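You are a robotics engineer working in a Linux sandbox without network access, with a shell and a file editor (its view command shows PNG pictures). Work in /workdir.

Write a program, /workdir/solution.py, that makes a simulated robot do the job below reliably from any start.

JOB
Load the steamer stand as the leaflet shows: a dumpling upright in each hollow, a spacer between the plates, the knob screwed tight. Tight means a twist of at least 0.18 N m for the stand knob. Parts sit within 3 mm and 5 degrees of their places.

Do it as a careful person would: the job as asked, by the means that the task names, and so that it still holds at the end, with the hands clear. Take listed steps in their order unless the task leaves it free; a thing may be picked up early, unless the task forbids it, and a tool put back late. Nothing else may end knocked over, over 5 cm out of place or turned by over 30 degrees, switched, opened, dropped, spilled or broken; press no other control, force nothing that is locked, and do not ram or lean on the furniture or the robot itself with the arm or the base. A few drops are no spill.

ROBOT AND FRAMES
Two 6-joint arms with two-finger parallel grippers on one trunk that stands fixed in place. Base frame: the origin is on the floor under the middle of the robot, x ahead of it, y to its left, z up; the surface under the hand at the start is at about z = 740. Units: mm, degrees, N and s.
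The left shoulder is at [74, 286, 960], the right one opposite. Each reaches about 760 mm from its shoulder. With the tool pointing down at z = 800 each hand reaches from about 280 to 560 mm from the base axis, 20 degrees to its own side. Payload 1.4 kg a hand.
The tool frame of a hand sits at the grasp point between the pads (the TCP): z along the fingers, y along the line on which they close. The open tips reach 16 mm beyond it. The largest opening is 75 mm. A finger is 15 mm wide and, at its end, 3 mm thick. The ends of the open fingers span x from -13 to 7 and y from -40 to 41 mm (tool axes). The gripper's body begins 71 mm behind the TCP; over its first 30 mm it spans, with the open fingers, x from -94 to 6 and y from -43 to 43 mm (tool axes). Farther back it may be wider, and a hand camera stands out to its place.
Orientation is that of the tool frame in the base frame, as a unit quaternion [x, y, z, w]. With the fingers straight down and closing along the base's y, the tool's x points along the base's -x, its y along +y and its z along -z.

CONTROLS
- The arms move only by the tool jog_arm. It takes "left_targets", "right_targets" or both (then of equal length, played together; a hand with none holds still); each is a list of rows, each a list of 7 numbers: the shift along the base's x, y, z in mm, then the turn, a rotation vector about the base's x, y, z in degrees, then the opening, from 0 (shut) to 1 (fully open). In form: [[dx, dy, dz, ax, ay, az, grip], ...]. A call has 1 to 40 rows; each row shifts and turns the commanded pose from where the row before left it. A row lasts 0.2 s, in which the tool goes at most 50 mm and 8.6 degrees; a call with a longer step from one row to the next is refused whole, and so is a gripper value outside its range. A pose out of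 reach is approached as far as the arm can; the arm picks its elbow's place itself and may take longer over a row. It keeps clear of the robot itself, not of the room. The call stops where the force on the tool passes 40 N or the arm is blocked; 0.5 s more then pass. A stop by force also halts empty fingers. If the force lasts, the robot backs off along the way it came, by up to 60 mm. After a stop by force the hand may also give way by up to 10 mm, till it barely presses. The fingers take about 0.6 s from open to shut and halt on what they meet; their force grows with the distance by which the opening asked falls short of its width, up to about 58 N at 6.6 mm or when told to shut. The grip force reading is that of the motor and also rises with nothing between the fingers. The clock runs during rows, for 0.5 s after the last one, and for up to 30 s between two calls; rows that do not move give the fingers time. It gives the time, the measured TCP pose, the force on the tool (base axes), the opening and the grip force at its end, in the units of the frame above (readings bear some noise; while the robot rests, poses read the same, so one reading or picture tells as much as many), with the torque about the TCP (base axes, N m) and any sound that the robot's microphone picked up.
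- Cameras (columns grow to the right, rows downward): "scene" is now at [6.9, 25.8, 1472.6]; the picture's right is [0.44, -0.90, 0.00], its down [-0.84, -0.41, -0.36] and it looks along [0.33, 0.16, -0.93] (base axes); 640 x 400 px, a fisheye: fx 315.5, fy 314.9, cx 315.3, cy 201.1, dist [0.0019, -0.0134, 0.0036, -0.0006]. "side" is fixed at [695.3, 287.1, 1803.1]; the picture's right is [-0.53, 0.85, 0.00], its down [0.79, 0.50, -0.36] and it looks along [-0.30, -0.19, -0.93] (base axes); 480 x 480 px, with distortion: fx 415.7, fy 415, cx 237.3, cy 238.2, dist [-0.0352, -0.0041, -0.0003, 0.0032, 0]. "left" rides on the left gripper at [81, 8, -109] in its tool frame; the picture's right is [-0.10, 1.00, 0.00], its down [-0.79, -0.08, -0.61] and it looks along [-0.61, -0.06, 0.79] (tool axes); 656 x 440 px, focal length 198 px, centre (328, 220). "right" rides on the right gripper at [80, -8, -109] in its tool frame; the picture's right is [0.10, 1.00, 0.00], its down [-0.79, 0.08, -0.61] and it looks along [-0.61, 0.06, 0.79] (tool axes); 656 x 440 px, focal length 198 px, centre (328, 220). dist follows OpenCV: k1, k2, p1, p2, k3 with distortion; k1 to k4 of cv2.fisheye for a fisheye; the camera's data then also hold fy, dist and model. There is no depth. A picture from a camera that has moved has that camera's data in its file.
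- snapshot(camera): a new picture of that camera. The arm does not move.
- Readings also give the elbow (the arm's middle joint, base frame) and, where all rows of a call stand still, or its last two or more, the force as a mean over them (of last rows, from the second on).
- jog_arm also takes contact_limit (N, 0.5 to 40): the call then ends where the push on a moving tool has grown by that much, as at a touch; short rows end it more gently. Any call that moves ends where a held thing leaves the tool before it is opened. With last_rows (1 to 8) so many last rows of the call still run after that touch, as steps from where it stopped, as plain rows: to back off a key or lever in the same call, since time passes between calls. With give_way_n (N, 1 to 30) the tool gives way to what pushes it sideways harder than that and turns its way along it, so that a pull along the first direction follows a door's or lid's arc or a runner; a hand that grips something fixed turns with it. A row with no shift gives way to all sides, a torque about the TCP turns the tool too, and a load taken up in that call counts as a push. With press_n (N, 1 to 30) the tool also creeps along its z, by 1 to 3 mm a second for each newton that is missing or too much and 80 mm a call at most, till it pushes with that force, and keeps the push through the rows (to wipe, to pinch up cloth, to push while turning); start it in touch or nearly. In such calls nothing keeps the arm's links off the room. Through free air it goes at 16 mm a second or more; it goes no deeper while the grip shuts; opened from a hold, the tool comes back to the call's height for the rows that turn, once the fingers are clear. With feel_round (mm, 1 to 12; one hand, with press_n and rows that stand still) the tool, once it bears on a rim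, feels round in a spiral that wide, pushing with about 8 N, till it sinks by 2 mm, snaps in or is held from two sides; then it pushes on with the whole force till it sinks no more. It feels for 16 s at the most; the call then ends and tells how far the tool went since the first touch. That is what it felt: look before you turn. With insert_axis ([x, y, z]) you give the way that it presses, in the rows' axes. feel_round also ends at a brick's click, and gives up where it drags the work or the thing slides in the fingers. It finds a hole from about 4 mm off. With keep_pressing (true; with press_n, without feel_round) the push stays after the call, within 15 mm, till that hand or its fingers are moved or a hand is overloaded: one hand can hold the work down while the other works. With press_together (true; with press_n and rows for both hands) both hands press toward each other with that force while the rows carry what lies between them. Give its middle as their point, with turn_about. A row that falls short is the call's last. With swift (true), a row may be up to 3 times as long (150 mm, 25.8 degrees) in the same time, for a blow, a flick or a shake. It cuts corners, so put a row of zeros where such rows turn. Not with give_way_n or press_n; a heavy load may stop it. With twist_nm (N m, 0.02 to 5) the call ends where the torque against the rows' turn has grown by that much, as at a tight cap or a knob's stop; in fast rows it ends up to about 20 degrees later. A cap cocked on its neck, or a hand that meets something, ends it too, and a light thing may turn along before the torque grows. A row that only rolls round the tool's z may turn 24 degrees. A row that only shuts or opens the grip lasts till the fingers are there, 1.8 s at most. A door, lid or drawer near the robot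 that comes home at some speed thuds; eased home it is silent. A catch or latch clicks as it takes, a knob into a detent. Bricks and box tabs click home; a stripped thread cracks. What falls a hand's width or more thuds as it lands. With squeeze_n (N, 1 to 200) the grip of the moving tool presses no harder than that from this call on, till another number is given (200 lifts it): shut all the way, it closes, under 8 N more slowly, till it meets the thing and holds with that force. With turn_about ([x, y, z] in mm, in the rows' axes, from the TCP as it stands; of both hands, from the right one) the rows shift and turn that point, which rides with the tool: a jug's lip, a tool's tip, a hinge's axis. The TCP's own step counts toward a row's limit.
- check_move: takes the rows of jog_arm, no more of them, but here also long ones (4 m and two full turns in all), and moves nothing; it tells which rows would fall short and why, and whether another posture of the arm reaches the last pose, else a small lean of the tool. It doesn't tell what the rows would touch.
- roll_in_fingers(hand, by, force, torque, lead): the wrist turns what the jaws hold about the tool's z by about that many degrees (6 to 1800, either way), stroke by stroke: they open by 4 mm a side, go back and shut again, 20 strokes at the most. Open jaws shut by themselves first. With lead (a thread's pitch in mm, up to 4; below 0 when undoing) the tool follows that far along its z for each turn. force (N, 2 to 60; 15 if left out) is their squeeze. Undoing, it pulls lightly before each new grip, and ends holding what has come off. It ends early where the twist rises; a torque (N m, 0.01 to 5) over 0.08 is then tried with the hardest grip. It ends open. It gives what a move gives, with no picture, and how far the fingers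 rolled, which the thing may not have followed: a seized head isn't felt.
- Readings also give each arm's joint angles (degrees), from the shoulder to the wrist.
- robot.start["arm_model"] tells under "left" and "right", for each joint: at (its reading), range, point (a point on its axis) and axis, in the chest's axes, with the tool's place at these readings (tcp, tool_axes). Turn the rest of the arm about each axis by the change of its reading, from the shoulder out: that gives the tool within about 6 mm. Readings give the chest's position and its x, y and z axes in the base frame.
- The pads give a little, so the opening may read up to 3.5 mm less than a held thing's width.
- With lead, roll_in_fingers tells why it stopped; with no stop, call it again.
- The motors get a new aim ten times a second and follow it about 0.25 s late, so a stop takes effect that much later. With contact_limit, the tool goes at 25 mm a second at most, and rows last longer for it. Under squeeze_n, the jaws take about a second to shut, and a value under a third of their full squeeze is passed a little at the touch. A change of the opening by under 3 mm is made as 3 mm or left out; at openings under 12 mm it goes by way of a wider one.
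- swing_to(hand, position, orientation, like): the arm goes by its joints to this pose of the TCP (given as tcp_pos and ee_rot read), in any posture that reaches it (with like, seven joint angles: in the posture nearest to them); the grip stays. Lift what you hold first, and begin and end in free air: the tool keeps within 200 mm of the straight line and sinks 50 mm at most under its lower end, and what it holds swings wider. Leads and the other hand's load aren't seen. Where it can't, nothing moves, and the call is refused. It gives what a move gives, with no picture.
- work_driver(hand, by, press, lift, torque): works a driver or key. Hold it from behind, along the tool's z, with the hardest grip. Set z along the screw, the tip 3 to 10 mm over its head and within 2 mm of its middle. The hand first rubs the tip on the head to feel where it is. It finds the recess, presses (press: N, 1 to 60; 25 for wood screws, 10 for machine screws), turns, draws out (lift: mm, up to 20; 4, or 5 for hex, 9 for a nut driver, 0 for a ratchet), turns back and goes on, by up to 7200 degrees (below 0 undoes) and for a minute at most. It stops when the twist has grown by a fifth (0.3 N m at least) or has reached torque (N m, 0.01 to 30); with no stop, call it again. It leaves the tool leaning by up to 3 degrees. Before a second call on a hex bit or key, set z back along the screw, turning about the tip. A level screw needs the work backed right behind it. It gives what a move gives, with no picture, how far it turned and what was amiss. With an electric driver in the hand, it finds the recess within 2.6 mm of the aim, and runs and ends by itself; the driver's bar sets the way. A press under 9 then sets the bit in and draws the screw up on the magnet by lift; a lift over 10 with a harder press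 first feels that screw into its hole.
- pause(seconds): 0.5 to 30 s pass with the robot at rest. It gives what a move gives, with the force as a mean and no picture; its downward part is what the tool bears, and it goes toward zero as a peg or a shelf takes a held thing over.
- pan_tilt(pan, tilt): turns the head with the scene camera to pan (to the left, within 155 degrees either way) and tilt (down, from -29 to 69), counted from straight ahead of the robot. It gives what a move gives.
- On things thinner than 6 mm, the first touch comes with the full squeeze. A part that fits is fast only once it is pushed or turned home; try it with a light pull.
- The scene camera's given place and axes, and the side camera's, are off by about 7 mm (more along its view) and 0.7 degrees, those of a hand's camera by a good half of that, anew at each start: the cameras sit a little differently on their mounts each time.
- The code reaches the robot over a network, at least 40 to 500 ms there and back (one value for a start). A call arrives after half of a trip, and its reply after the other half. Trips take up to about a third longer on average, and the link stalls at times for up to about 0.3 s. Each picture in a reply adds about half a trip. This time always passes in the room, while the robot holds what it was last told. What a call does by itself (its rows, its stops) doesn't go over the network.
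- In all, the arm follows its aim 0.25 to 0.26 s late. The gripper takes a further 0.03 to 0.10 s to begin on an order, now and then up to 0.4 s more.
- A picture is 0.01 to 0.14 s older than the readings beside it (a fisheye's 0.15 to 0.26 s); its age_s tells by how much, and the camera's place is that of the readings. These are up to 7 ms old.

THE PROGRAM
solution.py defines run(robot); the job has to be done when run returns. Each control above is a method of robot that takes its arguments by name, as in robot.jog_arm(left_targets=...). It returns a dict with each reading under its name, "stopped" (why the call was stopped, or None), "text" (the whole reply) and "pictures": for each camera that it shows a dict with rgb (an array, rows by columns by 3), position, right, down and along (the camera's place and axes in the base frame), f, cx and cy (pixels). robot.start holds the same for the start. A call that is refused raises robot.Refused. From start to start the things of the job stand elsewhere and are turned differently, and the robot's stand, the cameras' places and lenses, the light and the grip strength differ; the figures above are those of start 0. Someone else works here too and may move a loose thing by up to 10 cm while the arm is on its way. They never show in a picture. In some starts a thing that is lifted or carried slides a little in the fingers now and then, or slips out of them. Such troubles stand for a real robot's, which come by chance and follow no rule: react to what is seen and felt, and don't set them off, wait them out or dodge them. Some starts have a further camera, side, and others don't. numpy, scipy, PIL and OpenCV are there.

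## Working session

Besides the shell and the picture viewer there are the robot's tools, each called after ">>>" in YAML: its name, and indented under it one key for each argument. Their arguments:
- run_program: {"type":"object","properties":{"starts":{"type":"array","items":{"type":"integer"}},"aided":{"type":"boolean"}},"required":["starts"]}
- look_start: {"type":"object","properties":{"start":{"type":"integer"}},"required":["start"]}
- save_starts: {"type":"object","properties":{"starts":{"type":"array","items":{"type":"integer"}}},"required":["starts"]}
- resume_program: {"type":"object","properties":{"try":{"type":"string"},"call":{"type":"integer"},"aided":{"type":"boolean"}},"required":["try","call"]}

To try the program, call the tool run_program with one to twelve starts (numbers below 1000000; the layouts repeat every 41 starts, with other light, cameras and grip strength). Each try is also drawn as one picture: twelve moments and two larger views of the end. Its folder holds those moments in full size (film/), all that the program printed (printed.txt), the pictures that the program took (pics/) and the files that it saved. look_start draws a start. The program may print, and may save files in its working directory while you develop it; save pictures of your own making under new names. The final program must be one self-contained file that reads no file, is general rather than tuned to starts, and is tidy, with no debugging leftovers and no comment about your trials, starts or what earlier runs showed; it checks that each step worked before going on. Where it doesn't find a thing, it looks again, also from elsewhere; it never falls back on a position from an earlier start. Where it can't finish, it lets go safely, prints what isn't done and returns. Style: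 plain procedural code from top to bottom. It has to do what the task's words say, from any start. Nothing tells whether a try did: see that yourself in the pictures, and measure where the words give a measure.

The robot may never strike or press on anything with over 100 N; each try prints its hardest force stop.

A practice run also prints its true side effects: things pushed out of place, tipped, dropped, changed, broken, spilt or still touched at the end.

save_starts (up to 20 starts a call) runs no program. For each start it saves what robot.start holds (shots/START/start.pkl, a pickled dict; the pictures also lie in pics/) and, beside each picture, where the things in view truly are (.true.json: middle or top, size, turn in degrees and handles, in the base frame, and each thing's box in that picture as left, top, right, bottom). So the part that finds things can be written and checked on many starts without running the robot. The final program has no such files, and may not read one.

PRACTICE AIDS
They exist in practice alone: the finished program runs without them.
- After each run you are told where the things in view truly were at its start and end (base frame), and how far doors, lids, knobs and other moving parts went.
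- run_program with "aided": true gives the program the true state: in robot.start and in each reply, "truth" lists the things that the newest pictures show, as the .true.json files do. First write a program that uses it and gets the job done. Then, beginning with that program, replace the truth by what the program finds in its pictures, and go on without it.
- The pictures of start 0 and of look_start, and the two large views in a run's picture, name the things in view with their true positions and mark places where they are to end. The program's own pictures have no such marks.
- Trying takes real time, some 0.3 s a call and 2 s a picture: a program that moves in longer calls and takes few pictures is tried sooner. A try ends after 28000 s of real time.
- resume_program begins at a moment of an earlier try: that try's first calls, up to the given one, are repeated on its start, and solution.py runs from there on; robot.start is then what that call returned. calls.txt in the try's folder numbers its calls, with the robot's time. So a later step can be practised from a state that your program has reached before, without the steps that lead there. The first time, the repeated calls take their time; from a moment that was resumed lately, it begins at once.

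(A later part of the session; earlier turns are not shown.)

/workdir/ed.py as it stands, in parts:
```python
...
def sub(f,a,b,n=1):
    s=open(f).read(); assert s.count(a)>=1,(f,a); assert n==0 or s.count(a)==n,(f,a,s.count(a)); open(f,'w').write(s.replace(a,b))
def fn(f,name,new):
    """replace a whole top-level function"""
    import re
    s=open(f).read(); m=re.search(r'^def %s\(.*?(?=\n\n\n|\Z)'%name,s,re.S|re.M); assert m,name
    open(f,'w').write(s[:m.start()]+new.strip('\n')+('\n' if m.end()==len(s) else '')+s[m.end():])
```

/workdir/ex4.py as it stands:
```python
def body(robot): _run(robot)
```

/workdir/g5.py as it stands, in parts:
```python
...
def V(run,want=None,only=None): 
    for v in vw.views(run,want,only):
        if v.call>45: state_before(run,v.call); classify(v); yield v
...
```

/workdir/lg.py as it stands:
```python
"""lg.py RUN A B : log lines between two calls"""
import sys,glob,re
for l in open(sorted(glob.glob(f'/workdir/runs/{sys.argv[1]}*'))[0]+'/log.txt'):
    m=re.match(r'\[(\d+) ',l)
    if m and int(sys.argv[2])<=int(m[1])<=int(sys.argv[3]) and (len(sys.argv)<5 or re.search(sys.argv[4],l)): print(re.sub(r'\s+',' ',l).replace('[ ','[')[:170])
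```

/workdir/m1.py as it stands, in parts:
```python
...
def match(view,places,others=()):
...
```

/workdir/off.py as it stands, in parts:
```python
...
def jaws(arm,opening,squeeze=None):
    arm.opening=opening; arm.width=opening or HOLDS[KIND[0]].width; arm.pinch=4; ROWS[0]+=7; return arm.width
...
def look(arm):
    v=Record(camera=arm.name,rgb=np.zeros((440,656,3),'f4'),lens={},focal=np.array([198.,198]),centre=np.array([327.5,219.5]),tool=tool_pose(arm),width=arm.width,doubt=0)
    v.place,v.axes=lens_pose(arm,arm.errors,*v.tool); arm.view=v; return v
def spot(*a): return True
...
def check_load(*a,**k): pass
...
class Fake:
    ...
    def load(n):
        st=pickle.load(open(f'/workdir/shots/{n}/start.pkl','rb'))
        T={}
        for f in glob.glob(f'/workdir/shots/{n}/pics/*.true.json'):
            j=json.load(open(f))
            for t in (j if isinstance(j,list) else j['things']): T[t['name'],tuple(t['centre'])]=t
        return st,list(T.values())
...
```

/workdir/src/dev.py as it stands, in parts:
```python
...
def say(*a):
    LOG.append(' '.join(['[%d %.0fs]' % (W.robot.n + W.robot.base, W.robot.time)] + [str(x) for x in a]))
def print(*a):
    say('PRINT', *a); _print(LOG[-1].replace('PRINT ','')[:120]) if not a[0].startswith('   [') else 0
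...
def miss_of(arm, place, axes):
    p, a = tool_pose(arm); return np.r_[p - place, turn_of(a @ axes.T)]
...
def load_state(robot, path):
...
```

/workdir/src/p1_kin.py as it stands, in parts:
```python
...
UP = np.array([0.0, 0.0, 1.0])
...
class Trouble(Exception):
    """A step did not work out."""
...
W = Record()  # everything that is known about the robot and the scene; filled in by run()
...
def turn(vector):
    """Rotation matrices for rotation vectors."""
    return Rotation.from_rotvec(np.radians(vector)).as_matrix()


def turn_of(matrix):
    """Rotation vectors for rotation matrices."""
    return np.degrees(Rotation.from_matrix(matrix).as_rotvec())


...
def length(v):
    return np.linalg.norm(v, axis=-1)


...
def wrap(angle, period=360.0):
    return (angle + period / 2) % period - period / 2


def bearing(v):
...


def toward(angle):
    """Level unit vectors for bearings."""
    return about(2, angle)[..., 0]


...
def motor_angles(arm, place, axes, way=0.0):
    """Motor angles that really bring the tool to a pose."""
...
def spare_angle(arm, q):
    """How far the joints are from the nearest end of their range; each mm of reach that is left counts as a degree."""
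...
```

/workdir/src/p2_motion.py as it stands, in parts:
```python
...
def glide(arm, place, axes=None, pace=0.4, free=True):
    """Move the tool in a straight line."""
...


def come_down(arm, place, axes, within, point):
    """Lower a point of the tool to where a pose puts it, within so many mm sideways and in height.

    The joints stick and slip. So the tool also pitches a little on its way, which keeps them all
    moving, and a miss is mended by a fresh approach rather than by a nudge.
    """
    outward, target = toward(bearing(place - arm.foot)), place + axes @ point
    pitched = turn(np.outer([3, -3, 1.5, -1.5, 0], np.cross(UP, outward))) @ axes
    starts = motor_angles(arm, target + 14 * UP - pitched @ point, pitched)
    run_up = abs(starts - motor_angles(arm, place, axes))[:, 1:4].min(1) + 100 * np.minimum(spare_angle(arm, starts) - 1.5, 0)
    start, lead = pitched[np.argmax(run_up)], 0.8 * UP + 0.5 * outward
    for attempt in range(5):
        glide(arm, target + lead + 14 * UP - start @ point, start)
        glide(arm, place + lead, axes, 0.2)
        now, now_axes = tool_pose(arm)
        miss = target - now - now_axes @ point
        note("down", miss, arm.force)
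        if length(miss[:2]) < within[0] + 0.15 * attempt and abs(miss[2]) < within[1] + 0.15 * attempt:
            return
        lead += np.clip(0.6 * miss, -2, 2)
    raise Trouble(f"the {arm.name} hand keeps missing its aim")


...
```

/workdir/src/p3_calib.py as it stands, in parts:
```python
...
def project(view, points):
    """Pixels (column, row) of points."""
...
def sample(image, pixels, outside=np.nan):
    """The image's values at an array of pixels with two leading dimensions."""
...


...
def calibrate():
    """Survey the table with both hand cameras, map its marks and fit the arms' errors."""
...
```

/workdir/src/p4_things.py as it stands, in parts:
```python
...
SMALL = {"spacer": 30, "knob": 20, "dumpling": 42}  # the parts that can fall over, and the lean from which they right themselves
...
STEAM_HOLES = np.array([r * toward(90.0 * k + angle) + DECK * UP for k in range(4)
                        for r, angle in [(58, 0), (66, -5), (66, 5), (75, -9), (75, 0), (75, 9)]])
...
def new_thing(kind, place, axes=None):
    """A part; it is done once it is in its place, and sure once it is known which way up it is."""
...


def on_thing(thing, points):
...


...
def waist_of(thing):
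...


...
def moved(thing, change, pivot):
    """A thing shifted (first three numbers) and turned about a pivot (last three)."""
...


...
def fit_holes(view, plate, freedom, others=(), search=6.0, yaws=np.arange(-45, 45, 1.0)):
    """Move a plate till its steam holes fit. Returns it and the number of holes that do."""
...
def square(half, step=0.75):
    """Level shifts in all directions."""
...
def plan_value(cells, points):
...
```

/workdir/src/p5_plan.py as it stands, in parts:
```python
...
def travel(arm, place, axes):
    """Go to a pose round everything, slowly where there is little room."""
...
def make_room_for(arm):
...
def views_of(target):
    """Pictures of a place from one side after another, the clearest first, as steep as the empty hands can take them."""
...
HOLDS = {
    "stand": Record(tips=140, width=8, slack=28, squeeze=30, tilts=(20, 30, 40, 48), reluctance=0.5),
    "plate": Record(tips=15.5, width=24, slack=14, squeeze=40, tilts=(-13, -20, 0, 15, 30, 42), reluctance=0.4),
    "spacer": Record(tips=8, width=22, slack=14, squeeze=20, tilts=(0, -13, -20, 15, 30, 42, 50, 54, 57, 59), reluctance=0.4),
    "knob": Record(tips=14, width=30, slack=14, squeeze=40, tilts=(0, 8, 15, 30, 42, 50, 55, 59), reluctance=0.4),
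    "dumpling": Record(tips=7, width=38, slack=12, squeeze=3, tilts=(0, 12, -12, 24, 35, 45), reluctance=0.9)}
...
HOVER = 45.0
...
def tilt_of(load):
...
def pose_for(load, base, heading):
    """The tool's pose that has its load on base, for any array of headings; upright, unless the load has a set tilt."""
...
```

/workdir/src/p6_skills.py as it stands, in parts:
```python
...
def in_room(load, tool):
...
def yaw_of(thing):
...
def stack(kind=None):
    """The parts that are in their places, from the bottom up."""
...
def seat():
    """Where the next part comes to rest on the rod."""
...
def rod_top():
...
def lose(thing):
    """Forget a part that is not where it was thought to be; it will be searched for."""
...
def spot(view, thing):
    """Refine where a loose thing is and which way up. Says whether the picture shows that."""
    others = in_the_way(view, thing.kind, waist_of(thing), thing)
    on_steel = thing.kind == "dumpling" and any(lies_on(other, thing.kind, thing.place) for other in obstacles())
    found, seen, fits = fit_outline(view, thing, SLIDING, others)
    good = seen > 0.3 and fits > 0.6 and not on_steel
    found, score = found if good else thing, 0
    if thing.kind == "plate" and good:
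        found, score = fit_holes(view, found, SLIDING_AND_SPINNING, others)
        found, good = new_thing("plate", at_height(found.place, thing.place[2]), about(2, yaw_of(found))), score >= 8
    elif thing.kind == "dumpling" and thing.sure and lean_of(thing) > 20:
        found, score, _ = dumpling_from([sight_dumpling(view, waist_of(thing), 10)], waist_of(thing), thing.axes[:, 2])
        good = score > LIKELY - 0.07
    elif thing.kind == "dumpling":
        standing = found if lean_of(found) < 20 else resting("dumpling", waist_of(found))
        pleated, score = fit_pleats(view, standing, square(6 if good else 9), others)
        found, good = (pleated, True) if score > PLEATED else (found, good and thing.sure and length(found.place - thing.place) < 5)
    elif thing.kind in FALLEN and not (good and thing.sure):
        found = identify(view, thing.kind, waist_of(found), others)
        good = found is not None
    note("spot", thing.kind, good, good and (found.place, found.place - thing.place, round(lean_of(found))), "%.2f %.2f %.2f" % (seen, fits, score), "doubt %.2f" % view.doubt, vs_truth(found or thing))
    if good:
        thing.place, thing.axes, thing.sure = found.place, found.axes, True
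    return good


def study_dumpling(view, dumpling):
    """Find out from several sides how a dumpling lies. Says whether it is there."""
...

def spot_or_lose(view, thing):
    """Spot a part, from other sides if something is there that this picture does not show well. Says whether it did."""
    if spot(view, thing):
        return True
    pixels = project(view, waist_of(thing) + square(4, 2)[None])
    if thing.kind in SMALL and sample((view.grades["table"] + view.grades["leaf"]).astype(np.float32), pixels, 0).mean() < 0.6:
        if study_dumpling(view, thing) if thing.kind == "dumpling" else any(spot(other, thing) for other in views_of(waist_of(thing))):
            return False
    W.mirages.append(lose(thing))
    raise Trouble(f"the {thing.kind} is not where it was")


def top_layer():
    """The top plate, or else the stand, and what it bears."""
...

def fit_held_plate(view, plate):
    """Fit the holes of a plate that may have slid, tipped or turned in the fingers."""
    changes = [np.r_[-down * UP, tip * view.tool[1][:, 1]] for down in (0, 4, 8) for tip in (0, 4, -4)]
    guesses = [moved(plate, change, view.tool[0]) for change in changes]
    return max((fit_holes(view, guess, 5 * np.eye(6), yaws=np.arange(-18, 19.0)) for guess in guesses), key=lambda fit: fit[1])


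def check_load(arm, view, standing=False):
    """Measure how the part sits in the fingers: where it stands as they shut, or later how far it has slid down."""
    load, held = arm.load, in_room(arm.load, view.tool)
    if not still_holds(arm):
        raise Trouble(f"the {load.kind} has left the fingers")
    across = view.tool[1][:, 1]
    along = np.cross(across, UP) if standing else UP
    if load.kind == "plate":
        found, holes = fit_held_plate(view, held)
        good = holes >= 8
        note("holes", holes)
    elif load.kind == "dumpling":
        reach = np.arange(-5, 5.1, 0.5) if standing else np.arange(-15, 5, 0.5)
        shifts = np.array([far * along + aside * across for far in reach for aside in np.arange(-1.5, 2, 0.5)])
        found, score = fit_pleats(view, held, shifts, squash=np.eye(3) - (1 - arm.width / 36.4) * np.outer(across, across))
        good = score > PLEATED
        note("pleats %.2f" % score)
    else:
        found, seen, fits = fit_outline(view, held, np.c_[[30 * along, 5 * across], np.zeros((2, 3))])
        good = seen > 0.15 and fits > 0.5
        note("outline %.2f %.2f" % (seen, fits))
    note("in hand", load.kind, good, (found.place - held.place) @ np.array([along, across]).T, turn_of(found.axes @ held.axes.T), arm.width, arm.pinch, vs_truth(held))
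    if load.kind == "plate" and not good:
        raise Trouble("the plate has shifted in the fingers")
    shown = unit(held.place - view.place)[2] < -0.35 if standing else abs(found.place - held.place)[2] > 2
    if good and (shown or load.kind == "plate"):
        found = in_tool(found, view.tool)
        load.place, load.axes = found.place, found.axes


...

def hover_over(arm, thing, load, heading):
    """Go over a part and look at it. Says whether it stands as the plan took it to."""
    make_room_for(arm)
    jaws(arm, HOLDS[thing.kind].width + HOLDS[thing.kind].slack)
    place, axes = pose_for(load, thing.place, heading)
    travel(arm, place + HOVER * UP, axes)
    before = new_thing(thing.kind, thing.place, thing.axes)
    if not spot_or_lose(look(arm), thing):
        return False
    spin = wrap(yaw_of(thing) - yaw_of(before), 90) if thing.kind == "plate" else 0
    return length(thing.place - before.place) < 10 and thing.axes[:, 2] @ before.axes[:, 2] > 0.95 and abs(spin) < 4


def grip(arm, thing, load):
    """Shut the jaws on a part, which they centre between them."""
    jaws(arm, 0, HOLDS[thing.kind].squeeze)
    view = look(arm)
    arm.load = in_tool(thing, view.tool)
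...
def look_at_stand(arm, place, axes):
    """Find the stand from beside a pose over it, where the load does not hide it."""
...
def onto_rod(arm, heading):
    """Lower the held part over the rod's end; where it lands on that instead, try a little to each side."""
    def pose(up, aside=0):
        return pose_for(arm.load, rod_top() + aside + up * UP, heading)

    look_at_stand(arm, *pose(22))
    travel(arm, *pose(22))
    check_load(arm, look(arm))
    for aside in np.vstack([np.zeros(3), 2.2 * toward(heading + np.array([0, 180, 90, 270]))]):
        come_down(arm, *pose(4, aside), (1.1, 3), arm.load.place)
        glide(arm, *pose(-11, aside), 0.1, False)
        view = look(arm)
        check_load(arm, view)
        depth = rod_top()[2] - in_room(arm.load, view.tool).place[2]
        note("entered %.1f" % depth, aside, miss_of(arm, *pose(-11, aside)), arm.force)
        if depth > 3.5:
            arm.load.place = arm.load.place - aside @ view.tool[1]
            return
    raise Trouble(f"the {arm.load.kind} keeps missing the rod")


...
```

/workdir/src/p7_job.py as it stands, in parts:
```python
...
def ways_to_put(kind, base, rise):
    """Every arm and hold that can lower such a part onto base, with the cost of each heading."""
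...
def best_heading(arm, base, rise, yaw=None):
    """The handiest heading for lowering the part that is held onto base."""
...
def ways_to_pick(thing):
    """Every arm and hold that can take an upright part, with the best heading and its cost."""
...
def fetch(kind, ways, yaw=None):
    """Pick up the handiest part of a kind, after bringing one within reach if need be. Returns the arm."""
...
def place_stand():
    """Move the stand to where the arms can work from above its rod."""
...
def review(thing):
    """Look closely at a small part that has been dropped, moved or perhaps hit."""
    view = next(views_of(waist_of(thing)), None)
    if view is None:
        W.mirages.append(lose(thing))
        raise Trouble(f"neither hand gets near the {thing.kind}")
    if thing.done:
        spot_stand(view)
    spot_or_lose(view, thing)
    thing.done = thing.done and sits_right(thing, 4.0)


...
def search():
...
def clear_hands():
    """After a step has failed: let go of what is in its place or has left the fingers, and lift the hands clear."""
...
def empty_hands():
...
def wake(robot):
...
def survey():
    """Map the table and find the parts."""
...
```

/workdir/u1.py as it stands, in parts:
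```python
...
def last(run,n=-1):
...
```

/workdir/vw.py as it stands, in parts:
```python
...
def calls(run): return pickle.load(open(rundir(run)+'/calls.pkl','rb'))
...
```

```bash
cd /workdir && sed -n 154,246p src/p4_things.py; grep -n "class " -A2 src/p1_kin.py; cat ed.py | head -30; cat g5.py | head -40; cat ex11.py
```

```text
def moved(thing, change, pivot):
    """A thing shifted (first three numbers) and turned about a pivot (last three)."""
    rotation = turn(change[3:])
    return new_thing(thing.kind, pivot + change[:3] + rotation @ (thing.place - pivot), rotation @ thing.axes)


def pixel_slopes(view, points, freedom, pivot):
    """How the pixels of points move with each freedom, a row of shift and turn."""
    motion = freedom[:, None, :3] + np.cross(np.radians(freedom[:, None, 3:]), points - pivot)
    return np.moveaxis(project(view, points + 0.01 * motion) - project(view, points), 0, -1) * 100


def fit_outline(view, thing, freedom, others=(), pivot=None):
    """Move a thing till its silhouette fits. Returns it, the share of the outline in sight, and the share of that which fits."""
    pivot = thing.place if pivot is None else pivot
    mask, grade = in_sight(view, list(others)), view.grades[thing.kind].astype(np.float32)
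    scale = view.focal[0] / length(thing.place - view.place)
    amounts = np.zeros(len(freedom))
    for reach in (12, 6, 3, 1.5, 1.5):
        points, normals = outline(view, moved(thing, amounts @ freedom, pivot))
        span = int(2 * min(reach, 0.7 * RADIUS[thing.kind]) * scale) + 7
        along = np.arange(-span, span + 1) / 2
        lines = project(view, points)[:, None] + along[:, None] * normals[:, None]
        values, clear = sample(grade, lines, 0), sample(mask, lines, 0) > 0.9
        sums = np.pad(np.cumsum(values, 1), ((0, 0), (1, 0))) / 5
        inside, outside = sums[:, 5:-5] - sums[:, :-10], sums[:, 10:] - sums[:, 5:-5]
        usable = np.lib.stride_tricks.sliding_window_view(clear, 10, axis=1).all(-1)
        where = along[4:-5] + 0.25
        best = np.argmax((inside - outside) * usable - 0.15 * abs(where) / along[-1], 1)[:, None]
        contrast = np.take_along_axis((inside - outside) * usable, best, 1)[:, 0]
        miss = where[best[:, 0]] + 2.5 * (np.take_along_axis(inside + outside, best, 1)[:, 0] - 1).clip(-0.3, 0.3)
        slope = np.einsum("nk,nkf->nf", normals, pixel_slopes(view, points, freedom, pivot))
        start, left = amounts, miss
        for tolerance in (reach * scale, 0.5 * reach * scale, 0.3 * reach * scale + 0.3):
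            weight = ramp(contrast, 0.3, 0.55) / (1 + (left / tolerance) ** 2)
            amounts = np.linalg.solve(slope.T * weight @ slope + np.eye(len(freedom)), slope.T * weight @ (miss + slope @ start))
            left = miss - slope @ (amounts - start)
    seen = usable[:, len(where) // 2]
    fits = seen & (contrast > 0.35) & (abs(left) < 0.8 + 0.9 * scale)
    found = moved(thing, amounts @ freedom, pivot)
    found.misfit = (np.where(fits, abs(left) / (0.8 + 0.9 * scale), 1) @ seen + 1) / (seen.sum() + 1)
    return found, seen.mean(), fits.sum() / max(seen.sum(), 1)


def fit_holes(view, plate, freedom, others=(), search=6.0, yaws=np.arange(-45, 45, 1.0)):
    """Move a plate till its steam holes fit. Returns it and the number of holes that do."""
    grey = cv2.GaussianBlur(np.log(view.rgb.mean(2) + 8), (0, 0), 0.5)
    size = 2 * int(2.6 * view.focal[0] / length(plate.place - view.place)) + 3
    spots = cv2.morphologyEx(grey, cv2.MORPH_BLACKHAT, np.ones((size, size))) * in_sight(view, list(others))
    flat = sample(spots, project(view, on_thing(plate, level_grid((0, 0), 100, 1.0, DECK))), 0)
    flat = np.minimum(flat, 0.6)
    flat = cv2.GaussianBlur(flat, (0, 0), 1.2) - cv2.GaussianBlur(flat, (0, 0), 3.0)
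    shifts = (square(search, 1.0) + [100, 100, 0])[:, None]
    scores = np.array([sample(flat, shifts + STEAM_HOLES @ about(2, yaw).T, 0).sum(1) for yaw in yaws])
    yaw, shift = np.unravel_index(np.argmax(scores), scores.shape)
    found = new_thing("plate", on_thing(plate, shifts[shift, 0] - [100, 100, 0]), plate.axes @ about(2, yaws[yaw]))
    pivot, amounts = on_thing(found, 20 * UP), np.zeros(len(freedom))
    patch = square(4, 0.5)[length(square(4, 0.5)) <= 4]
    for tolerance in (2.0, 1.0, 0.4, 0.3):
        now = moved(found, amounts @ freedom, pivot)
        points = on_thing(now, STEAM_HOLES)
        pixels = project(view, points[:, None] + patch @ now.axes.T)
        values = sample(spots, pixels, 0)
        peak = values.max(1)
        core = np.maximum(values - 0.4 * peak[:, None], 0) + 1e-9
        miss = (core[..., None] * pixels).sum(1) / core.sum(1)[:, None] - project(view, points)
        round_spot = (peak > 0.15) & ((core > 1e-6).mean(1) < 0.5)
        weight = round_spot / (1 + (length(miss) / tolerance) ** 2) ** 2 / 0.04
        slope = pixel_slopes(view, points, freedom, pivot)
        amounts = np.linalg.solve(np.einsum("n,nki,nkj->ij", weight, slope, slope) + np.eye(len(freedom)),
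                                  np.einsum("n,nki,nk->i", weight, slope, miss + slope @ amounts))
    return moved(found, amounts @ freedom, pivot), int((round_spot & (length(miss) < 0.5)).sum())


def fit_pleats(view, dumpling, shifts, others=(), squash=np.eye(3)):
    """Shift a dumpling till its pleats fit. Returns it and their score, which passes PLEATED where they do."""
    scale = view.focal[0] / length(dumpling.place - view.place)
    grey, mask = np.log(view.rgb.mean(2) + 8), in_sight(view, list(others))
    creases = (cv2.GaussianBlur(grey, (0, 0), 1.6 * scale) - cv2.GaussianBlur(grey, (0, 0), max(0.45 * scale, 0.5))).clip(-0.04, 0.04)
    points = dumpling.place + PLEAT_POINTS @ (squash @ dumpling.axes).T
    normals = unit(np.cross(np.gradient(points, axis=1), np.gradient(points, axis=0)))
    facing = ramp((normals * unit(view.place - points)).sum(-1), 0.2, 0.5)
    facing[0, 0] += 1e-6
    waves = np.exp(1j * PLEATS * np.radians(PLEAT_ANGLES + 0 * facing))[facing > 0]
    pixels = project(view, points[facing > 0] + shifts[:, None])
    weight, values = facing[facing > 0] * sample(mask, pixels, 0), sample(creases, pixels, 0)
    values -= ((values * weight).sum(1) / (weight.sum(1) + 1e-6))[:, None]
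    first, second = (values * weight) @ waves, (values * weight) @ waves ** 2
    strength = abs(first) + (second * np.conj(unit(first[:, None])[:, 0]) ** 2).real
    scores = strength / np.sqrt(((values ** 2 + 1e-5) * weight).sum(1) * max(facing.sum(), 150) + 1e-9)
    peak = np.maximum(scores - 0.85 * scores.max(), 1e-9) * (length(shifts - shifts[np.argmax(scores)]) < 2.5)
    return new_thing("dumpling", dumpling.place + peak @ shifts / peak.sum(), dumpling.axes), scores.max()

23:class Record:
24-    """A plain bundle of named values."""
25-
--
30:class Trouble(Exception):
31-    """A step did not work out."""
32-
--
34:class NoWay(Trouble):
35-    """A pose cannot be reached from here; nothing has moved."""
36-
p1,p2,p3,p4,p5,p6,p7=['/workdir/src/'+x for x in 'p1_kin.py p2_motion.py p3_calib.py p4_things.py p5_plan.py p6_skills.py p7_job.py'.split()]
def sub(f,a,b,n=1):
    s=open(f).read(); assert s.count(a)>=1,(f,a); assert n==0 or s.count(a)==n,(f,a,s.count(a)); open(f,'w').write(s.replace(a,b))
def fn(f,name,new):
    """replace a whole top-level function"""
    import re
    s=open(f).read(); m=re.search(r'^def %s\(.*?(?=\n\n\n|\Z)'%name,s,re.S|re.M); assert m,name
    open(f,'w').write(s[:m.start()]+new.strip('\n')+('\n' if m.end()==len(s) else '')+s[m.end():])
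import off, vw, time, glob
from off import *
def note(*a): print('     ',*[str(x).replace('np.float64','') for x in a])
off.note=note
for k in ("fit_pleats","spot","spot_stand","check_load"): setattr(off,k,off.REAL[k]); globals()[k]=off.REAL[k]
def state_before(run,call):
    F=sorted(glob.glob(vw.rundir(run)+'/state_*'),key=lambda f:int(f.split('_')[-1][:-4]))
    load_state(Fake(None),[f for f in F if int(f.split('_')[-1][:-4])<call][-1])
def V(run,want=None,only=None): 
    for v in vw.views(run,want,only):
        if v.call>45: state_before(run,v.call); classify(v); yield v
if __name__=='__main__':
  for run,cs in (('023_start4',(91,130,135)),('023_start1',None),('023_start24',(127,145,163,172))):
    seen={}
    for v in V(run,lambda t:t=='hover_over'):
        if cs and v.call not in cs: continue
        t=min(obstacles(),key=lambda t:length((t.place-v.tool[0])[:2]))
        if t.kind not in FALLEN or length((t.place-v.tool[0])[:2])>25: continue
        seen[t.kind]=seen.get(t.kind,0)+1
        if seen[t.kind]>4: continue
        t0=time.time(); f=identify(v,t.kind,waist_of(t),in_the_way(v,t.kind,t.place,t))
        print(run,v.call,t.kind,f and (waist_of(f)-waist_of(t),lean_of(f).round()),'%.1fs'%(time.time()-t0))
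def body(robot):
    load_state(robot,'/workdir/runs/036_start14/state_05_367.pkl')
    arm=W.arms['right']
    for n in range(3):
        try:
            clear_hands(); glide(arm,tool_pose(arm)[0]+10*UP); say('ok',arm.width,arm.pinch,arm.opening); check_load(arm,look(arm))
        except Trouble as e: say(e)
    add_dumpling()
```

```bash
cd /workdir && python lg.py 042_start43 40 125 | cut -c1-150
```

```text
[43 112s] found stand [541.48 20.24 740. ] 0.0 T [3.5 0.8 73. ] tilt 0 
[43 112s] found plate [406.45 412.26 740. ] 0.0 T [3.6 3.7 0. ] tilt 0 
[43 112s] found plate [420.73 196.22 740. ] 0.0 T [3.3 1.8 0. ] tilt 0 
[43 112s] found plate [564.17 312.53 740. ] 0.0 T [3.8 2.5 0. ] tilt 0 
[43 112s] found spacer [709.87 -107.48 740. ] 0.0 T [1.1 1.5 0. ] tilt 0 
[43 112s] found spacer [683.25 -63.47 740. ] 0.0 T [-0.3 1.5 0. ] tilt 0 
[43 112s] found knob [611.12 -170.03 740. ] 0.0 T none 
[43 112s] found dumpling [332.92 -177.9 744. ] 0.0 T [1.1 0.9 0. ] tilt 0 
[43 112s] found dumpling [331.51 -246.28 744. ] 0.0 T [1.5 1.3 0. ] tilt 0 
[43 112s] found dumpling [330.05 -314.43 744. ] 0.0 T [1. 1.4 0. ] tilt 0 
[43 112s] found dumpling [401. -179.24 744. ] 0.0 T [1. 0.2 0. ] tilt 0 
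[43 112s] found dumpling [398. -316.12 744. ] 0.0 T [1. 1.1 0. ] tilt 0 
[43 112s] found dumpling [399.4 -247.78 744. ] 0.0 T [1.6 0.8 0. ] tilt 0 
[43 112s] found dumpling [328.57 -382.92 744. ] 0.0 T [1.4 1.9 0. ] tilt 0 
[43 112s] found dumpling [396.77 -384.39 744. ] 0.0 T [0.2 2.4 0. ] tilt 0 
[43 112s] found dumpling [469.29 -181.22 744. ] 0.0 T [0.7 1.2 0. ] tilt 0 
[43 112s] found dumpling [467.98 -249.41 744. ] 0.0 T [1. 1.4 0. ] tilt 0 
[43 112s] found dumpling [466.46 -317.47 744. ] 0.0 T [-67.5 2.5 0. ] tilt 0 
[43 112s] found dumpling [465.4 -386.13 744. ] 0.0 T [-68.4 4.1 0. ] tilt 0 
[43 112s] == stack 0 
[43 112s] SHIFT stand [541.48 20.24 740. ] -> [350. -48. 740.] left tilt 40 -30.157833081177476 -50.0 cost 19.9 
[47 124s] spot stand False False 0.45 0.06 0.00 doubt 0.30 T [56.5 -45.2 73. ] tilt 0 
[47 124s] PRINT Trying again: the stand is not where it was. 
[47 124s] == stack 0 
[49 126s] found stand [596.06 -26.87 740. ] 0.0 T [1.9 1.9 73. ] tilt 0 
[49 126s] SHIFT stand [596.06 -26.87 740. ] -> [350. -48. 740.] left tilt 48 -31.373413940383838 -50.0 cost 20.5 
[53 131s] spot stand False False 0.20 0.94 0.00 doubt 0.35 T [1.9 1.9 73. ] tilt 0 
[53 131s] PRINT Trying again: the stand is not where it was. 
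[53 131s] == stack 0 
[59 143s] found stand [593.16 -25.83 740. ] 0.0 T [4.8 0.8 73. ] tilt 0 
[59 143s] SHIFT stand [593.16 -25.83 740. ] -> [350. -48. 740.] left tilt 48 -31.43041127010584 -50.0 cost 20.5 
[63 154s] spot stand False False 0.23 0.94 0.00 doubt 0.24 T [4.8 0.8 73. ] tilt 0 
[63 154s] PRINT Trying again: the stand is not where it was. 
[63 154s] == stack 0 
[69 166s] found stand [592.99 -26.07 740. ] 0.0 T [5. 1.1 73. ] tilt 0 
[69 166s] SHIFT stand [592.99 -26.07 740. ] -> [350. -48. 740.] left tilt 48 -31.457130048534363 -50.0 cost 20.5 
[73 176s] spot stand False False 0.17 0.93 0.00 doubt 0.25 T [5. 1.1 73. ] tilt 0 
[73 176s] PRINT Trying again: the stand is not where it was. 
[73 176s] == stack 0 
[116 278s] PRINT Trying again: the stand has not been found. 
[116 278s] == stack 0 
```

```bash
cd /workdir && python - <<'EOF'
from ed import *
sub(p1,'''class NoWay(Trouble):''','''class Shifted(Trouble):
    """A held part cannot be made out in the fingers."""


class NoWay(Trouble):''')
sub(p6,'raise Trouble("the plate has shifted in the fingers")','raise Shifted("the plate has shifted in the fingers")')
sub(p6,'''    travel(arm, place + HOVER * UP, axes)
    check_load(arm, look(arm))
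    if arm.load.kind == "dumpling":
        come_down''','''    travel(arm, place + HOVER * UP, axes)
    with suppress(Shifted):
        check_load(arm, look(arm))
    if arm.load.kind == "dumpling":
        come_down''')
fn(p6,'fit_held_plate','''
def fit_held_plate(view, plate):
    """Fit the holes of a plate that may have slid, tipped or turned in the fingers."""
    best = plate, 0
    for tip, down in product((0, 4, -4, 8, -8, 12, -12, 16, -16), (0, 4, 8)):
        guess = moved(plate, np.r_[-down * UP, tip * view.tool[1][:, 1]], view.tool[0])
        best = max(best, fit_holes(view, guess, 5 * np.eye(6), yaws=np.arange(-18, 19.0)), key=lambda fit: fit[1])
        if best[1] >= 14:
            break
    return best
''')
fn(p6,'hover_over','''
def hover_over(arm, thing, load, heading):
    """Go over a part and look at it. Says whether it stands as the plan took it to."""
    def go_there():
        make_room_for(arm)
        jaws(arm, HOLDS[thing.kind].width + HOLDS[thing.kind].slack)
        travel(arm, place + HOVER * UP, axes)

    before, (place, axes) = new_thing(thing.kind, thing.place, thing.axes), pose_for(load, thing.place, heading)
    go_there()
    stayed = spot_or_lose(look(arm), thing)
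    spin = wrap(yaw_of(thing) - yaw_of(before), 90) if thing.kind == "plate" else 0
    as_planned = length(thing.place - before.place) < 10 and thing.axes[:, 2] @ before.axes[:, 2] > 0.95 and abs(spin) < 4
    if as_planned and not stayed:
        go_there()
    return as_planned
''')
fn(p6,'spot_or_lose','''
def spot_or_lose(view, thing):
    """Spot a part, from other sides if something is there that this picture does not show well. Says whether this picture did."""
    if spot(view, thing):
        return True
    pixels = project(view, waist_of(thing) + square(4, 2)[None])
    if sample((view.grades["table"] + view.grades["leaf"]).astype(np.float32), pixels, 0).mean() < 0.6:
        others = islice(views_of(waist_of(thing)), 4 if thing.kind in SMALL else 1)
        if study_dumpling(view, thing) if thing.kind == "dumpling" else any(spot(other, thing) for other in others):
            return False
    W.mirages.append(lose(thing))
    raise Trouble(f"the {thing.kind} is not where it was")
''')
sub(p6,'''    good = seen > 0.3 and fits > 0.6 and not on_steel''','''    good = (seen > 0.3 and fits > 0.6 or thing.kind == "stand" and seen > 0.12 and fits > 0.8) and not on_steel''')
sub(p5,'slack=14, squeeze=40, tilts=(-13, -20, 0, 15, 30, 42)','slack=14, squeeze=60, tilts=(-13, -20, 0, 15, 30, 42)')
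EOF
./build.sh ex4.py; cat build.sh; cat off.py | head -70; ls runs/042_start43/state* runs/042_start55/state*; python lg.py 042_start43 116 204 | cut -c1-130 | head -20
```

```text
2591 solution.py
#!/bin/bash
# ./build.sh            -> final program; ./build.sh FILE -> dev build with FILE as main (defines body(robot))
cd /workdir
if [ -z "$1" ]; then cat src/p*.py > solution.py
else (cat src/p*.py src/dev.py $1; echo; echo "def run(robot): dev_run(robot, body)") > solution.py; fi
python3 -c "import ast;ast.parse(open('solution.py').read())" && wc -l solution.py
"""offline planner test: python3 off.py STATE.pkl ... | layout numbers (perfect motion, no vision)"""
import sys,glob,time,traceback,json,pickle
src=''.join(open(f).read() for f in sorted(glob.glob('/workdir/src/p*.py')))+open('/workdir/src/dev.py').read()
exec(compile(src,'solution.py','exec'))
REAL=dict(globals())
QUIET='-q' in sys.argv
print=_print
def note(*a):
    if a[0] in ('SHIFT','UPRIGHT') or (a[0] in ('FETCH','KNOB') and not QUIET): print('  ',len(stack()),*a)
def checkpoint(): pass
def vs_truth(t): return ''
ROWS=[0]
def send(arm,aims,**o):
    ROWS[0]+=len(aims)+2.5
    arm.aim=np.array(aims[-1]); arm.q=arm.aim.copy(); arm.force=np.zeros(3); arm.torque=np.array([0,0,max(.05,(W.turned-2000)*.014)])
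def trailing(arm,q,way): return 1e-6*np.asarray(way,float)+0*q
def learn_trailing(*a): pass
def come_down(arm,place,axes,*a): glide(arm,place+14*UP,axes); glide(arm,place,axes,.15); return np.zeros(3)
def jaws(arm,opening,squeeze=None):
    arm.opening=opening; arm.width=opening or HOLDS[KIND[0]].width; arm.pinch=4; ROWS[0]+=7; return arm.width
KIND=[None]
_take=take
def take(arm,thing,*a): KIND[0]=thing.kind; return _take(arm,thing,*a)
def look(arm):
    v=Record(camera=arm.name,rgb=np.zeros((440,656,3),'f4'),lens={},focal=np.array([198.,198]),centre=np.array([327.5,219.5]),tool=tool_pose(arm),width=arm.width,doubt=0)
    v.place,v.axes=lens_pose(arm,arm.errors,*v.tool); arm.view=v; return v
def spot(*a): return True
def spot_stand(*a): return True
def on_the_rod(*a): return True
def check_load(*a,**k): pass
def fit_pleats(v,d,*a,**k): return d,1.
def fit_outline_(v,d,*a,**k): return d,1,1
class Fake:
    n=base=time=0; truth=[]
    def __init__(s,start): s.start=start
def layout(n):
    """things and fixtures from a saved start; parts hidden by the arms come from start 0, shifted"""
    def load(n):
        st=pickle.load(open(f'/workdir/shots/{n}/start.pkl','rb'))
        T={}
        for f in glob.glob(f'/workdir/shots/{n}/pics/*.true.json'):
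            j=json.load(open(f))
            for t in (j if isinstance(j,list) else j['things']): T[t['name'],tuple(t['centre'])]=t
        return st,list(T.values())
    st,T=load(n); fake=Fake(st); fake.snapshot=lambda camera:st; wake(fake)
    view=new_view('scene'); classify(view); map_fixtures(view)
    K={v:k for k,v in NAMES.items()}
    for t in sorted(T,key=lambda t:'stand' not in t['name']):
        k=K[t['name']]; W.things.append(new_thing(k,at_height(t['centre'],TABLE+4*(k=='dumpling')),about(2,t['yaw']) if k=='plate' else None))
    W.stand=W.things[0]; W.surveyed=True; search_view(view)
    for k in missing():
        while k in missing():
            P,c=free_places(new_thing(k,[0,0,0])); ref=np.mean([t.place for t in W.things if t.kind==('spacer' if k=='knob' else k)],0)
            W.things.append(new_thing(k,P[np.argmin(length(P-ref))])); print('   made up',k)
    for a in W.arms.values(): a.q=PARKED.copy(); a.aim=PARKED.copy(); look(a)
    return loose('knob')[0].place[:2].round()
if __name__=='__main__':
  real_fit=fit_outline
  for f in [a for a in sys.argv[1:] if a[0]!='-']:
    fit_outline=real_fit; d=layout(int(f)) if f.isdigit() else load_state(Fake(None),f)
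    fit_outline=fit_outline_; t=time.time(); ROWS[0]=0
    print(f,d,'stand',W.stand.place[:2].round())
    try:
        while next_step(): next_step()()
    except Trouble as e: print('   TROUBLE',len(stack()),e)
    print('   cpu %.0f, motion %.0f s'%(time.time()-t,ROWS[0]/5))
runs/042_start43/state_00_116.pkl
runs/042_start43/state_00_159.pkl
runs/042_start43/state_00_202.pkl
runs/042_start43/state_00_203.pkl
runs/042_start43/state_00_43.pkl
runs/042_start43/state_00_47.pkl
runs/042_start43/state_00_53.pkl
runs/042_start43/state_00_63.pkl
runs/042_start43/state_00_73.pkl
runs/042_start55/state_00_43.pkl
runs/042_start55/state_00_64.pkl
runs/042_start55/state_01_105.pkl
runs/042_start55/state_01_64.pkl
runs/042_start55/state_01_84.pkl
runs/042_start55/state_02_131.pkl
runs/042_start55/state_03_152.pkl
runs/042_start55/state_04_173.pkl
runs/042_start55/state_05_197.pkl
runs/042_start55/state_06_225.pkl
runs/042_start55/state_07_251.pkl
runs/042_start55/state_07_279.pkl
runs/042_start55/state_07_282.pkl
runs/042_start55/state_07_285.pkl
runs/042_start55/state_07_288.pkl
runs/042_start55/state_07_291.pkl
runs/042_start55/state_07_294.pkl
runs/042_start55/state_07_297.pkl
runs/042_start55/state_07_300.pkl
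[116 278s] PRINT Trying again: the stand has not been found. 
[116 278s] == stack 0 
[159 381s] PRINT Trying again: the stand has not been found. 
[159 381s] == stack 0 
[202 483s] found stand [779.74 448.33 740. ] 0.0 T [-181.7 -473.3 73. ] tilt 0 
[202 483s] PRINT Trying again: neither arm can move the stand. 
[202 483s] == stack 0 
[203 485s] PRINT Trying again: neither arm can move the stand. 
[203 485s] == stack 0 
[204 486s] PRINT Giving up: neither arm can move the stand. Not done: 3 x plate, 2 x spacer, 1 x knob, 12 x dumpling, tightening t
```

```bash
cd /workdir && cat > g15.py <<'EOF'
from g5 import *
for run,c in (('042_start55',279),('042_start42',281),('042_start4',None),('042_start46',None),('042_start59',None)):
    if c is None:
        import re
        c=[int(re.match(r'\[(\d+)',l)[1]) for l in open(f'runs/{run}/log.txt') if 'has shifted' in l][0]
    for v in V(run,None,[c]):
        load_state(Fake(None),glob.glob(f'runs/{run}/state_*_{c}.pkl')[0])
        arm=W.arms[v.camera]; held=in_room(arm.load,v.tool); t=time.time()
        f,h=fit_held_plate(v,held); print(run,c,h,f.place-held.place,turn_of(f.axes@held.axes.T)@v.tool[1],'depth %.1f'%(rod_top()[2]-f.place[2]),'%.1fs'%(time.time()-t))
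load_state(Fake(None),'runs/042_start43/state_00_47.pkl')
print('leaflet',plan_value(W.to_leaflet,np.array([779.7,448.3,740])))
s=new_thing('stand',[600,0,740]); W.things=[s]; W.stand=s
for x in (560,590,620,650):
    for y in (0,60):
        s.place=np.array([x,y,740.]); print(x,y,[(a.name[0],round(tilt_of(l)),round(c)) for a,l,h,c in ways_to_pick(s)])
EOF
python g15.py 2>&1 | tail -20; grep -h "found stand" runs/0[34]*/log.txt | awk '{print $5,$6}' | tr -d '[' | awk '{printf "%d,%d\n",$1/10,$2/10}' | sort -u | tr '\n' ' '
```

```text
042_start55 279 11 [-2.05  1.39  0.07] [-7.92  7.03 -7.27] depth 10.8 0.4s
042_start42 281 7 [-2.98  2.47  0.42] [1.9  8.32 3.25] depth 9.6 0.3s
042_start4 219 10 [-3.54  1.49  0.31] [-7.96 10.09 -7.27] depth 10.3 0.3s
042_start46 228 14 [-2.26  1.42  0.1 ] [-7.19  7.67 -6.52] depth 3.4 0.1s
042_start59 249 6 [-3.48  2.04  0.38] [-3.89 11.38 -4.23] depth 3.0 0.4s
leaflet -2.0
560 0 [('l', 40, 4), ('l', 48, 4), ('r', 40, 4), ('r', 48, 4)]
560 60 [('l', 30, 4), ('l', 40, 4), ('l', 48, 4), ('r', 48, 4)]
590 0 [('l', 40, 5), ('l', 48, 4), ('r', 40, 16), ('r', 48, 4)]
590 60 [('l', 40, 4), ('l', 48, 4), ('r', 48, 6)]
620 0 [('l', 48, 4), ('r', 48, 5)]
620 60 [('l', 40, 5), ('l', 48, 4)]
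650 0 []
650 60 [('l', 48, 4)]
33,14 36,24 37,24 41,13 41,3 43,15 43,16 45,17 47,16 47,2 48,16 48,9 49,17 49,19 50,14 51,22 52,13 52,5 53,6 54,2 57,10 57,19 59,-2 60,18 77,44 
```

```bash
cd /workdir && cat > g15.py <<'EOF'
from g5 import *
ims=[]
for run,c0,c in (('042_start55',271,279),('042_start42',275,281)):
    C=pickle.load(open(f'runs/{run}/calls.pkl','rb'))
    for k in (c0,c-2,c): print(k,[(t['yaw'],t.get('tilt')) for t in C[k][2]['truth'] if 'plate' in t['name']])
    for v in V(run,None,[c0,c]):
        load_state(Fake(None),glob.glob(f'runs/{run}/state_*_{c}.pkl')[0])
        arm=W.arms[v.camera]; held=in_room(arm.load,v.tool)
        im=cv2.resize(vw.bgr(v),None,fx=1.5,fy=1.5)
        for p in project(v,on_thing(held,STEAM_HOLES)): cv2.circle(im,tuple(((p+.5)*1.5-.5).round().astype(int)),2,(0,0,255),-1)
        ims.append(im[150:660,140:840])
cv2.imwrite('v/a.png',np.vstack([np.hstack(ims[:2]),np.hstack(ims[2:])]))
EOF
python g15.py 2>&1 | tail -20
```

```text
271 [(-110.0, 0), (-70.0, 0), (-110.0, 1)]
277 [(-110.0, 0), (-70.0, 0), (-110.0, 0)]
279 [(-110.0, 0), (-70.0, 0), (-99.0, 7)]
Traceback (most recent call last):
  File "/workdir/g15.py", line 9, in <module>
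    im=cv2.resize(vw.bgr(v),None,fx=1.5,fy=1.5)
                  ~~~~~~^^^
  File "/workdir/vw.py", line 18, in bgr
    def bgr(a,gamma=.8): return np.ascontiguousarray((255*(np.clip(np.nan_to_num(a),0,255)/255)**gamma).astype(np.uint8)[...,::-1])
                                                           ~~~~~~~^^^^^^^^^^^^^^^^^^^^^^^^
TypeError: '>=' not supported between instances of 'Record' and 'int'
```

View /workdir/v/a.png

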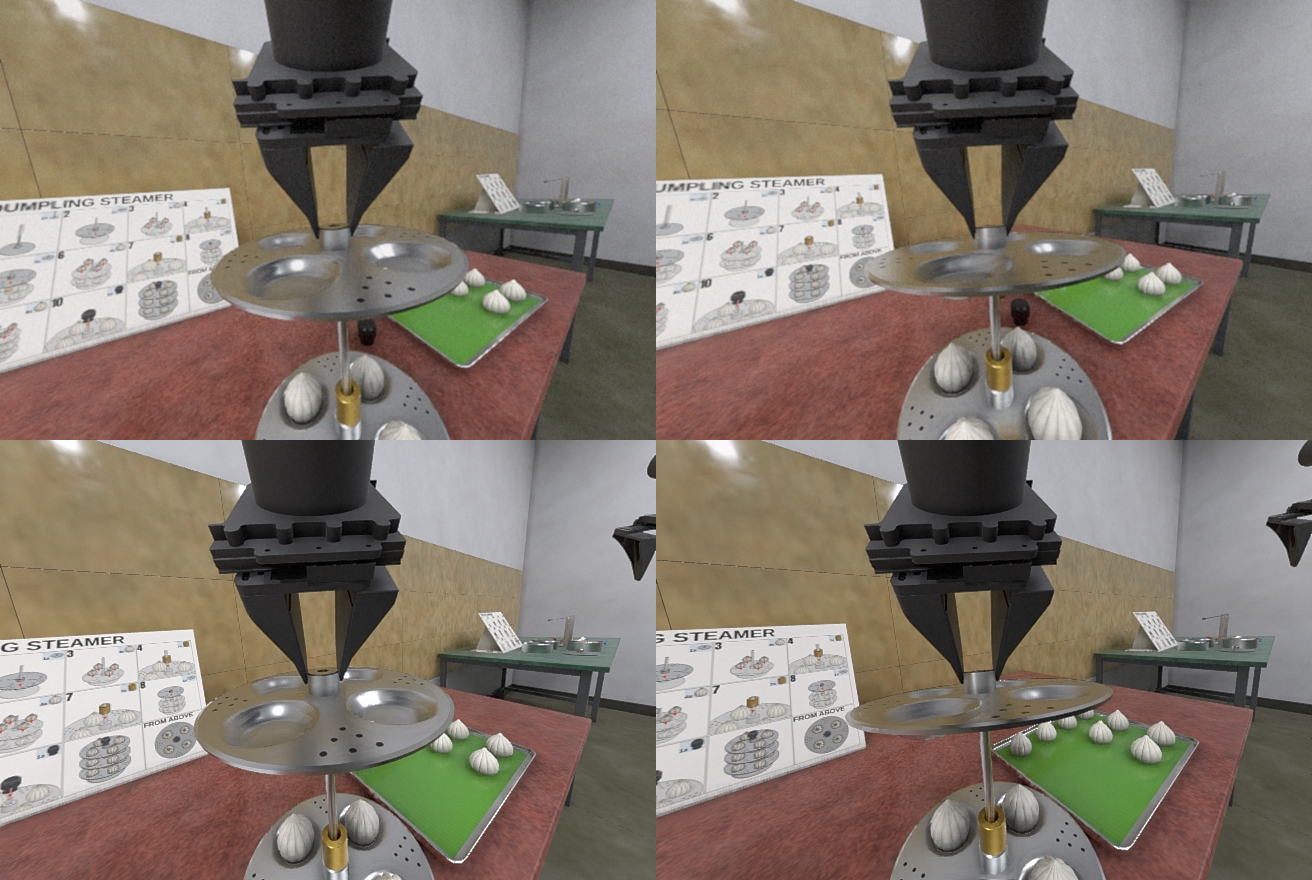

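```bash
cd /workdir && cat > pe4.py <<'EOF'
import sys,glob,re,pickle,numpy as np,collections
np.set_printoptions(precision=1,suppress=True,linewidth=220)
R=collections.defaultdict(list)
for d in sorted(sum([glob.glob(f'runs/{a}*') for a in sys.argv[1:]],[])):
    try: L=open(d+'/log.txt').read().split('\n'); C=pickle.load(open(d+'/calls.pkl','rb'))
    except Exception: continue
    on=None
    for i,l in enumerate(L):
        m=re.search(r'FETCH (\w+) \[.*?\] (\w+) tilt (\S+)',l)
        if m: on=(m[1],int(m[3]))
        if on and ('entered' in l or 'has shifted' in l):
            n=int(re.match(r'\[(\d+)',l)[1]); a,b,c=[C[k] for k in (n-3,n-2,n-1)]; h='left' if 'left_targets' in c[1] else 'right'
            if 'jog' not in a[0] or 'jog' not in b[0]: on=None; continue
            J=lambda x:np.array(x[2][h+'_joint angles'])[[1,3,4]]; T=np.array(c[1][h+'_targets'])
            R[on].append(np.r_[T[0,2],J(b)-J(a),J(c)-J(b)]); on=None
for k in sorted(R): A=np.array(R[k]); print(k,len(A),'first dz',np.percentile(A[:,0],[0,50,100]),'run-up',np.median(A[:,1:4],0),'entry',np.median(A[:,4:],0),'reversals',(A[:,1:4]*A[:,4:]<0).mean(0))
EOF
python pe4.py 042 040 036 2>&1 | tail -30
```

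```text
('knob', 0) 3 first dz [-5.9 -5.5 -5.2] run-up [-2.6  6.6 -6.9] entry [ 0.3  2.5 -2.8] reversals [1. 0. 0.]
('knob', 8) 2 first dz [-7.3 -6.2 -5. ] run-up [ 0.4  2.  -2.3] entry [-0.  3. -3.] reversals [1.  0.5 0.5]
('knob', 15) 2 first dz [-5.6 -3.9 -2.2] run-up [-1.8  5.6 -5.2] entry [-0.4  3.4 -3.5] reversals [0.5 0.  0. ]
('knob', 30) 1 first dz [7.2 7.2 7.2] run-up [ 4.7 -6.1  4. ] entry [-2.2  6.5 -4.4] reversals [1. 1. 1.]
('plate', -20) 31 first dz [-13.8  -9.1  -3. ] run-up [-2.1  6.3 -6.9] entry [ 0.9  2.7 -3.5] reversals [1. 0. 0.]
('plate', -13) 1 first dz [-8.4 -8.4 -8.4] run-up [-2.3  5.7 -6.3] entry [ 0.9  2.5 -3.3] reversals [1. 0. 0.]
('plate', 15) 9 first dz [-10.8  -5.2  -2.5] run-up [-3.   6.8 -6.9] entry [ 0.3  3.2 -3.6] reversals [1. 0. 0.]
('plate', 42) 21 first dz [-12.5  -8.6  -5.4] run-up [-1.9  6.2 -7.3] entry [ 1.2  2.7 -3.8] reversals [1. 0. 0.]
('spacer', -20) 10 first dz [-12.4  -9.2  -2.8] run-up [-2.2  6.2 -7.1] entry [ 0.9  2.5 -3.3] reversals [0.9 0.  0. ]
('spacer', -13) 40 first dz [-14.4  -7.6  -1.3] run-up [-2.4  6.6 -7.2] entry [ 0.5  2.9 -3.5] reversals [0.7 0.  0. ]
('spacer', 0) 4 first dz [-6.  -4.7 -1.9] run-up [-2.9  7.  -6.9] entry [ 0.2  3.3 -3.6] reversals [0.8 0.  0. ]
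('spacer', 15) 5 first dz [-6.3 -6.  -5.1] run-up [-2.7  6.7 -7. ] entry [ 0.6  3.  -3.6] reversals [1. 0. 0.]
('spacer', 30) 2 first dz [-16.2 -11.5  -6.8] run-up [-2.5  7.1 -7.6] entry [ 0.8  2.9 -3.8] reversals [1. 0. 0.]
('spacer', 42) 5 first dz [-16.3 -12.4  -8.1] run-up [-1.5  6.5 -7.5] entry [ 1.   2.3 -3.6] reversals [0.8 0.2 0.2]
('spacer', 54) 7 first dz [-11.4  -4.5   0.1] run-up [ 2.4 -1.7  2. ] entry [ 1.3  2.2 -3.9] reversals [0.  0.6 0.6]
```

```bash
cd /workdir && python - <<'EOF'
from ed import *
sub(p2,'''def come_down(arm, place, axes, within, point):
    """Lower a point of the tool to where a pose puts it, within so many mm sideways and in height.

    The joints stick and slip. So the tool also pitches a little on its way, which keeps them all
    moving, and a miss is mended by a fresh approach rather than by a nudge.
    """
    outward, target = toward(bearing(place - arm.foot)), place + axes @ point
    pitched = turn(np.outer([3, -3, 1.5, -1.5, 0], np.cross(UP, outward))) @ axes
    starts = motor_angles(arm, target + 14 * UP - pitched @ point, pitched)
    run_up = abs(starts - motor_angles(arm, place, axes))[:, 1:4].min(1) + 100 * np.minimum(spare_angle(arm, starts) - 1.5, 0)
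''','''def come_down(arm, place, axes, within, point, onward=False):
    """Lower a point of the tool to where a pose puts it, within so many mm sideways and in height.

    The joints stick and slip. So the tool also pitches a little on its way, which keeps them all
    moving, and a miss is mended by a fresh approach rather than by a nudge. If it is to go onward,
    no joint should have to turn back for that.
    """
    outward, target = toward(bearing(place - arm.foot)), place + axes @ point
    pitched = turn(np.outer([0, 0.8, -0.8, 1.5, -1.5, 3, -3], np.cross(UP, outward))) @ axes
    starts = motor_angles(arm, target + 14 * UP - pitched @ point, pitched)
    turns = (starts - motor_angles(arm, place, axes))[:, 1:4]
    turns = np.where(onward & (abs(turns[0]) > 0.3), turns * np.sign(turns[0]), abs(turns))
    run_up = turns.min(1) + 100 * np.minimum(spare_angle(arm, starts) - 1.5, 0)
''')
sub(p6,"come_down(arm, *pose(4, aside), (1.1, 3), arm.load.place)","come_down(arm, *pose(4, aside), (1.1, 3), arm.load.place, onward=True)")
EOF
cat ex4.py; cat > ex12.py <<'EOF'
def body(robot):
    wake(robot); calibrate(); survey()
    while not stack():
        try: place_stand()
        except Trouble as e: say(e); clear_hands(); search()
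    rng=np.random.default_rng(int(W.stand.place[0]*10))
    def top():
        T=[t for t in W.robot.last.get('truth') or [] if t['name']=='steamer plate']
        S=[t for t in W.robot.last.get('truth') or [] if t['name']=='steamer stand']
        t=max(T,key=lambda t:t['centre'][2]); return np.array(t['centre']),t['yaw'],t.get('tilt') or 0
    HOLDS['plate'].tilts=(42,)
    for squeeze,onward in rng.permutation([(40,0),(60,0),(40,1),(60,1)]):
        HOLDS['plate'].squeeze=int(squeeze)
        try:
            rise=(rod_top()-seat())[2]+22
            arm=fetch('plate',ways_to_put('plate',seat(),rise)); heading=best_heading(arm,seat(),rise)
            pose=lambda up,aside=0: pose_for(arm.load,rod_top()+aside+up*UP,heading)
            look_at_stand(arm,*pose(22)); travel(arm,*pose(22)); check_load(arm,look(arm))
            for n in range(8):
                aside=np.r_[rng.normal(0,.5,2),0]; n0=W.robot.n
                come_down(arm,*pose(4,aside),(1.1,3),arm.load.place,bool(onward)); a=top(); n1=W.robot.n
                glide(arm,*pose(-11,aside),0.1,False); b=top()
                say('ENTRY',squeeze,onward,n,(n1-n0)//2,b[0]-a[0],wrap(b[1]-a[1]),b[2],arm.width,miss_of(arm,*pose(-11,aside))[:3])
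                glide(arm,*pose(22),0.2,False)
                if b[2]>3: break
        except Trouble as e: say('T',e)
        try: clear_hands(); empty_hands()
        except Trouble as e:
            say('T2',e)
            try: clear_hands(); search()
            except Trouble as e: say('T3',e)
    clear_hands()
EOF
./build.sh ex12.py
```

```text
def body(robot): _run(robot)
2625 solution.py
```

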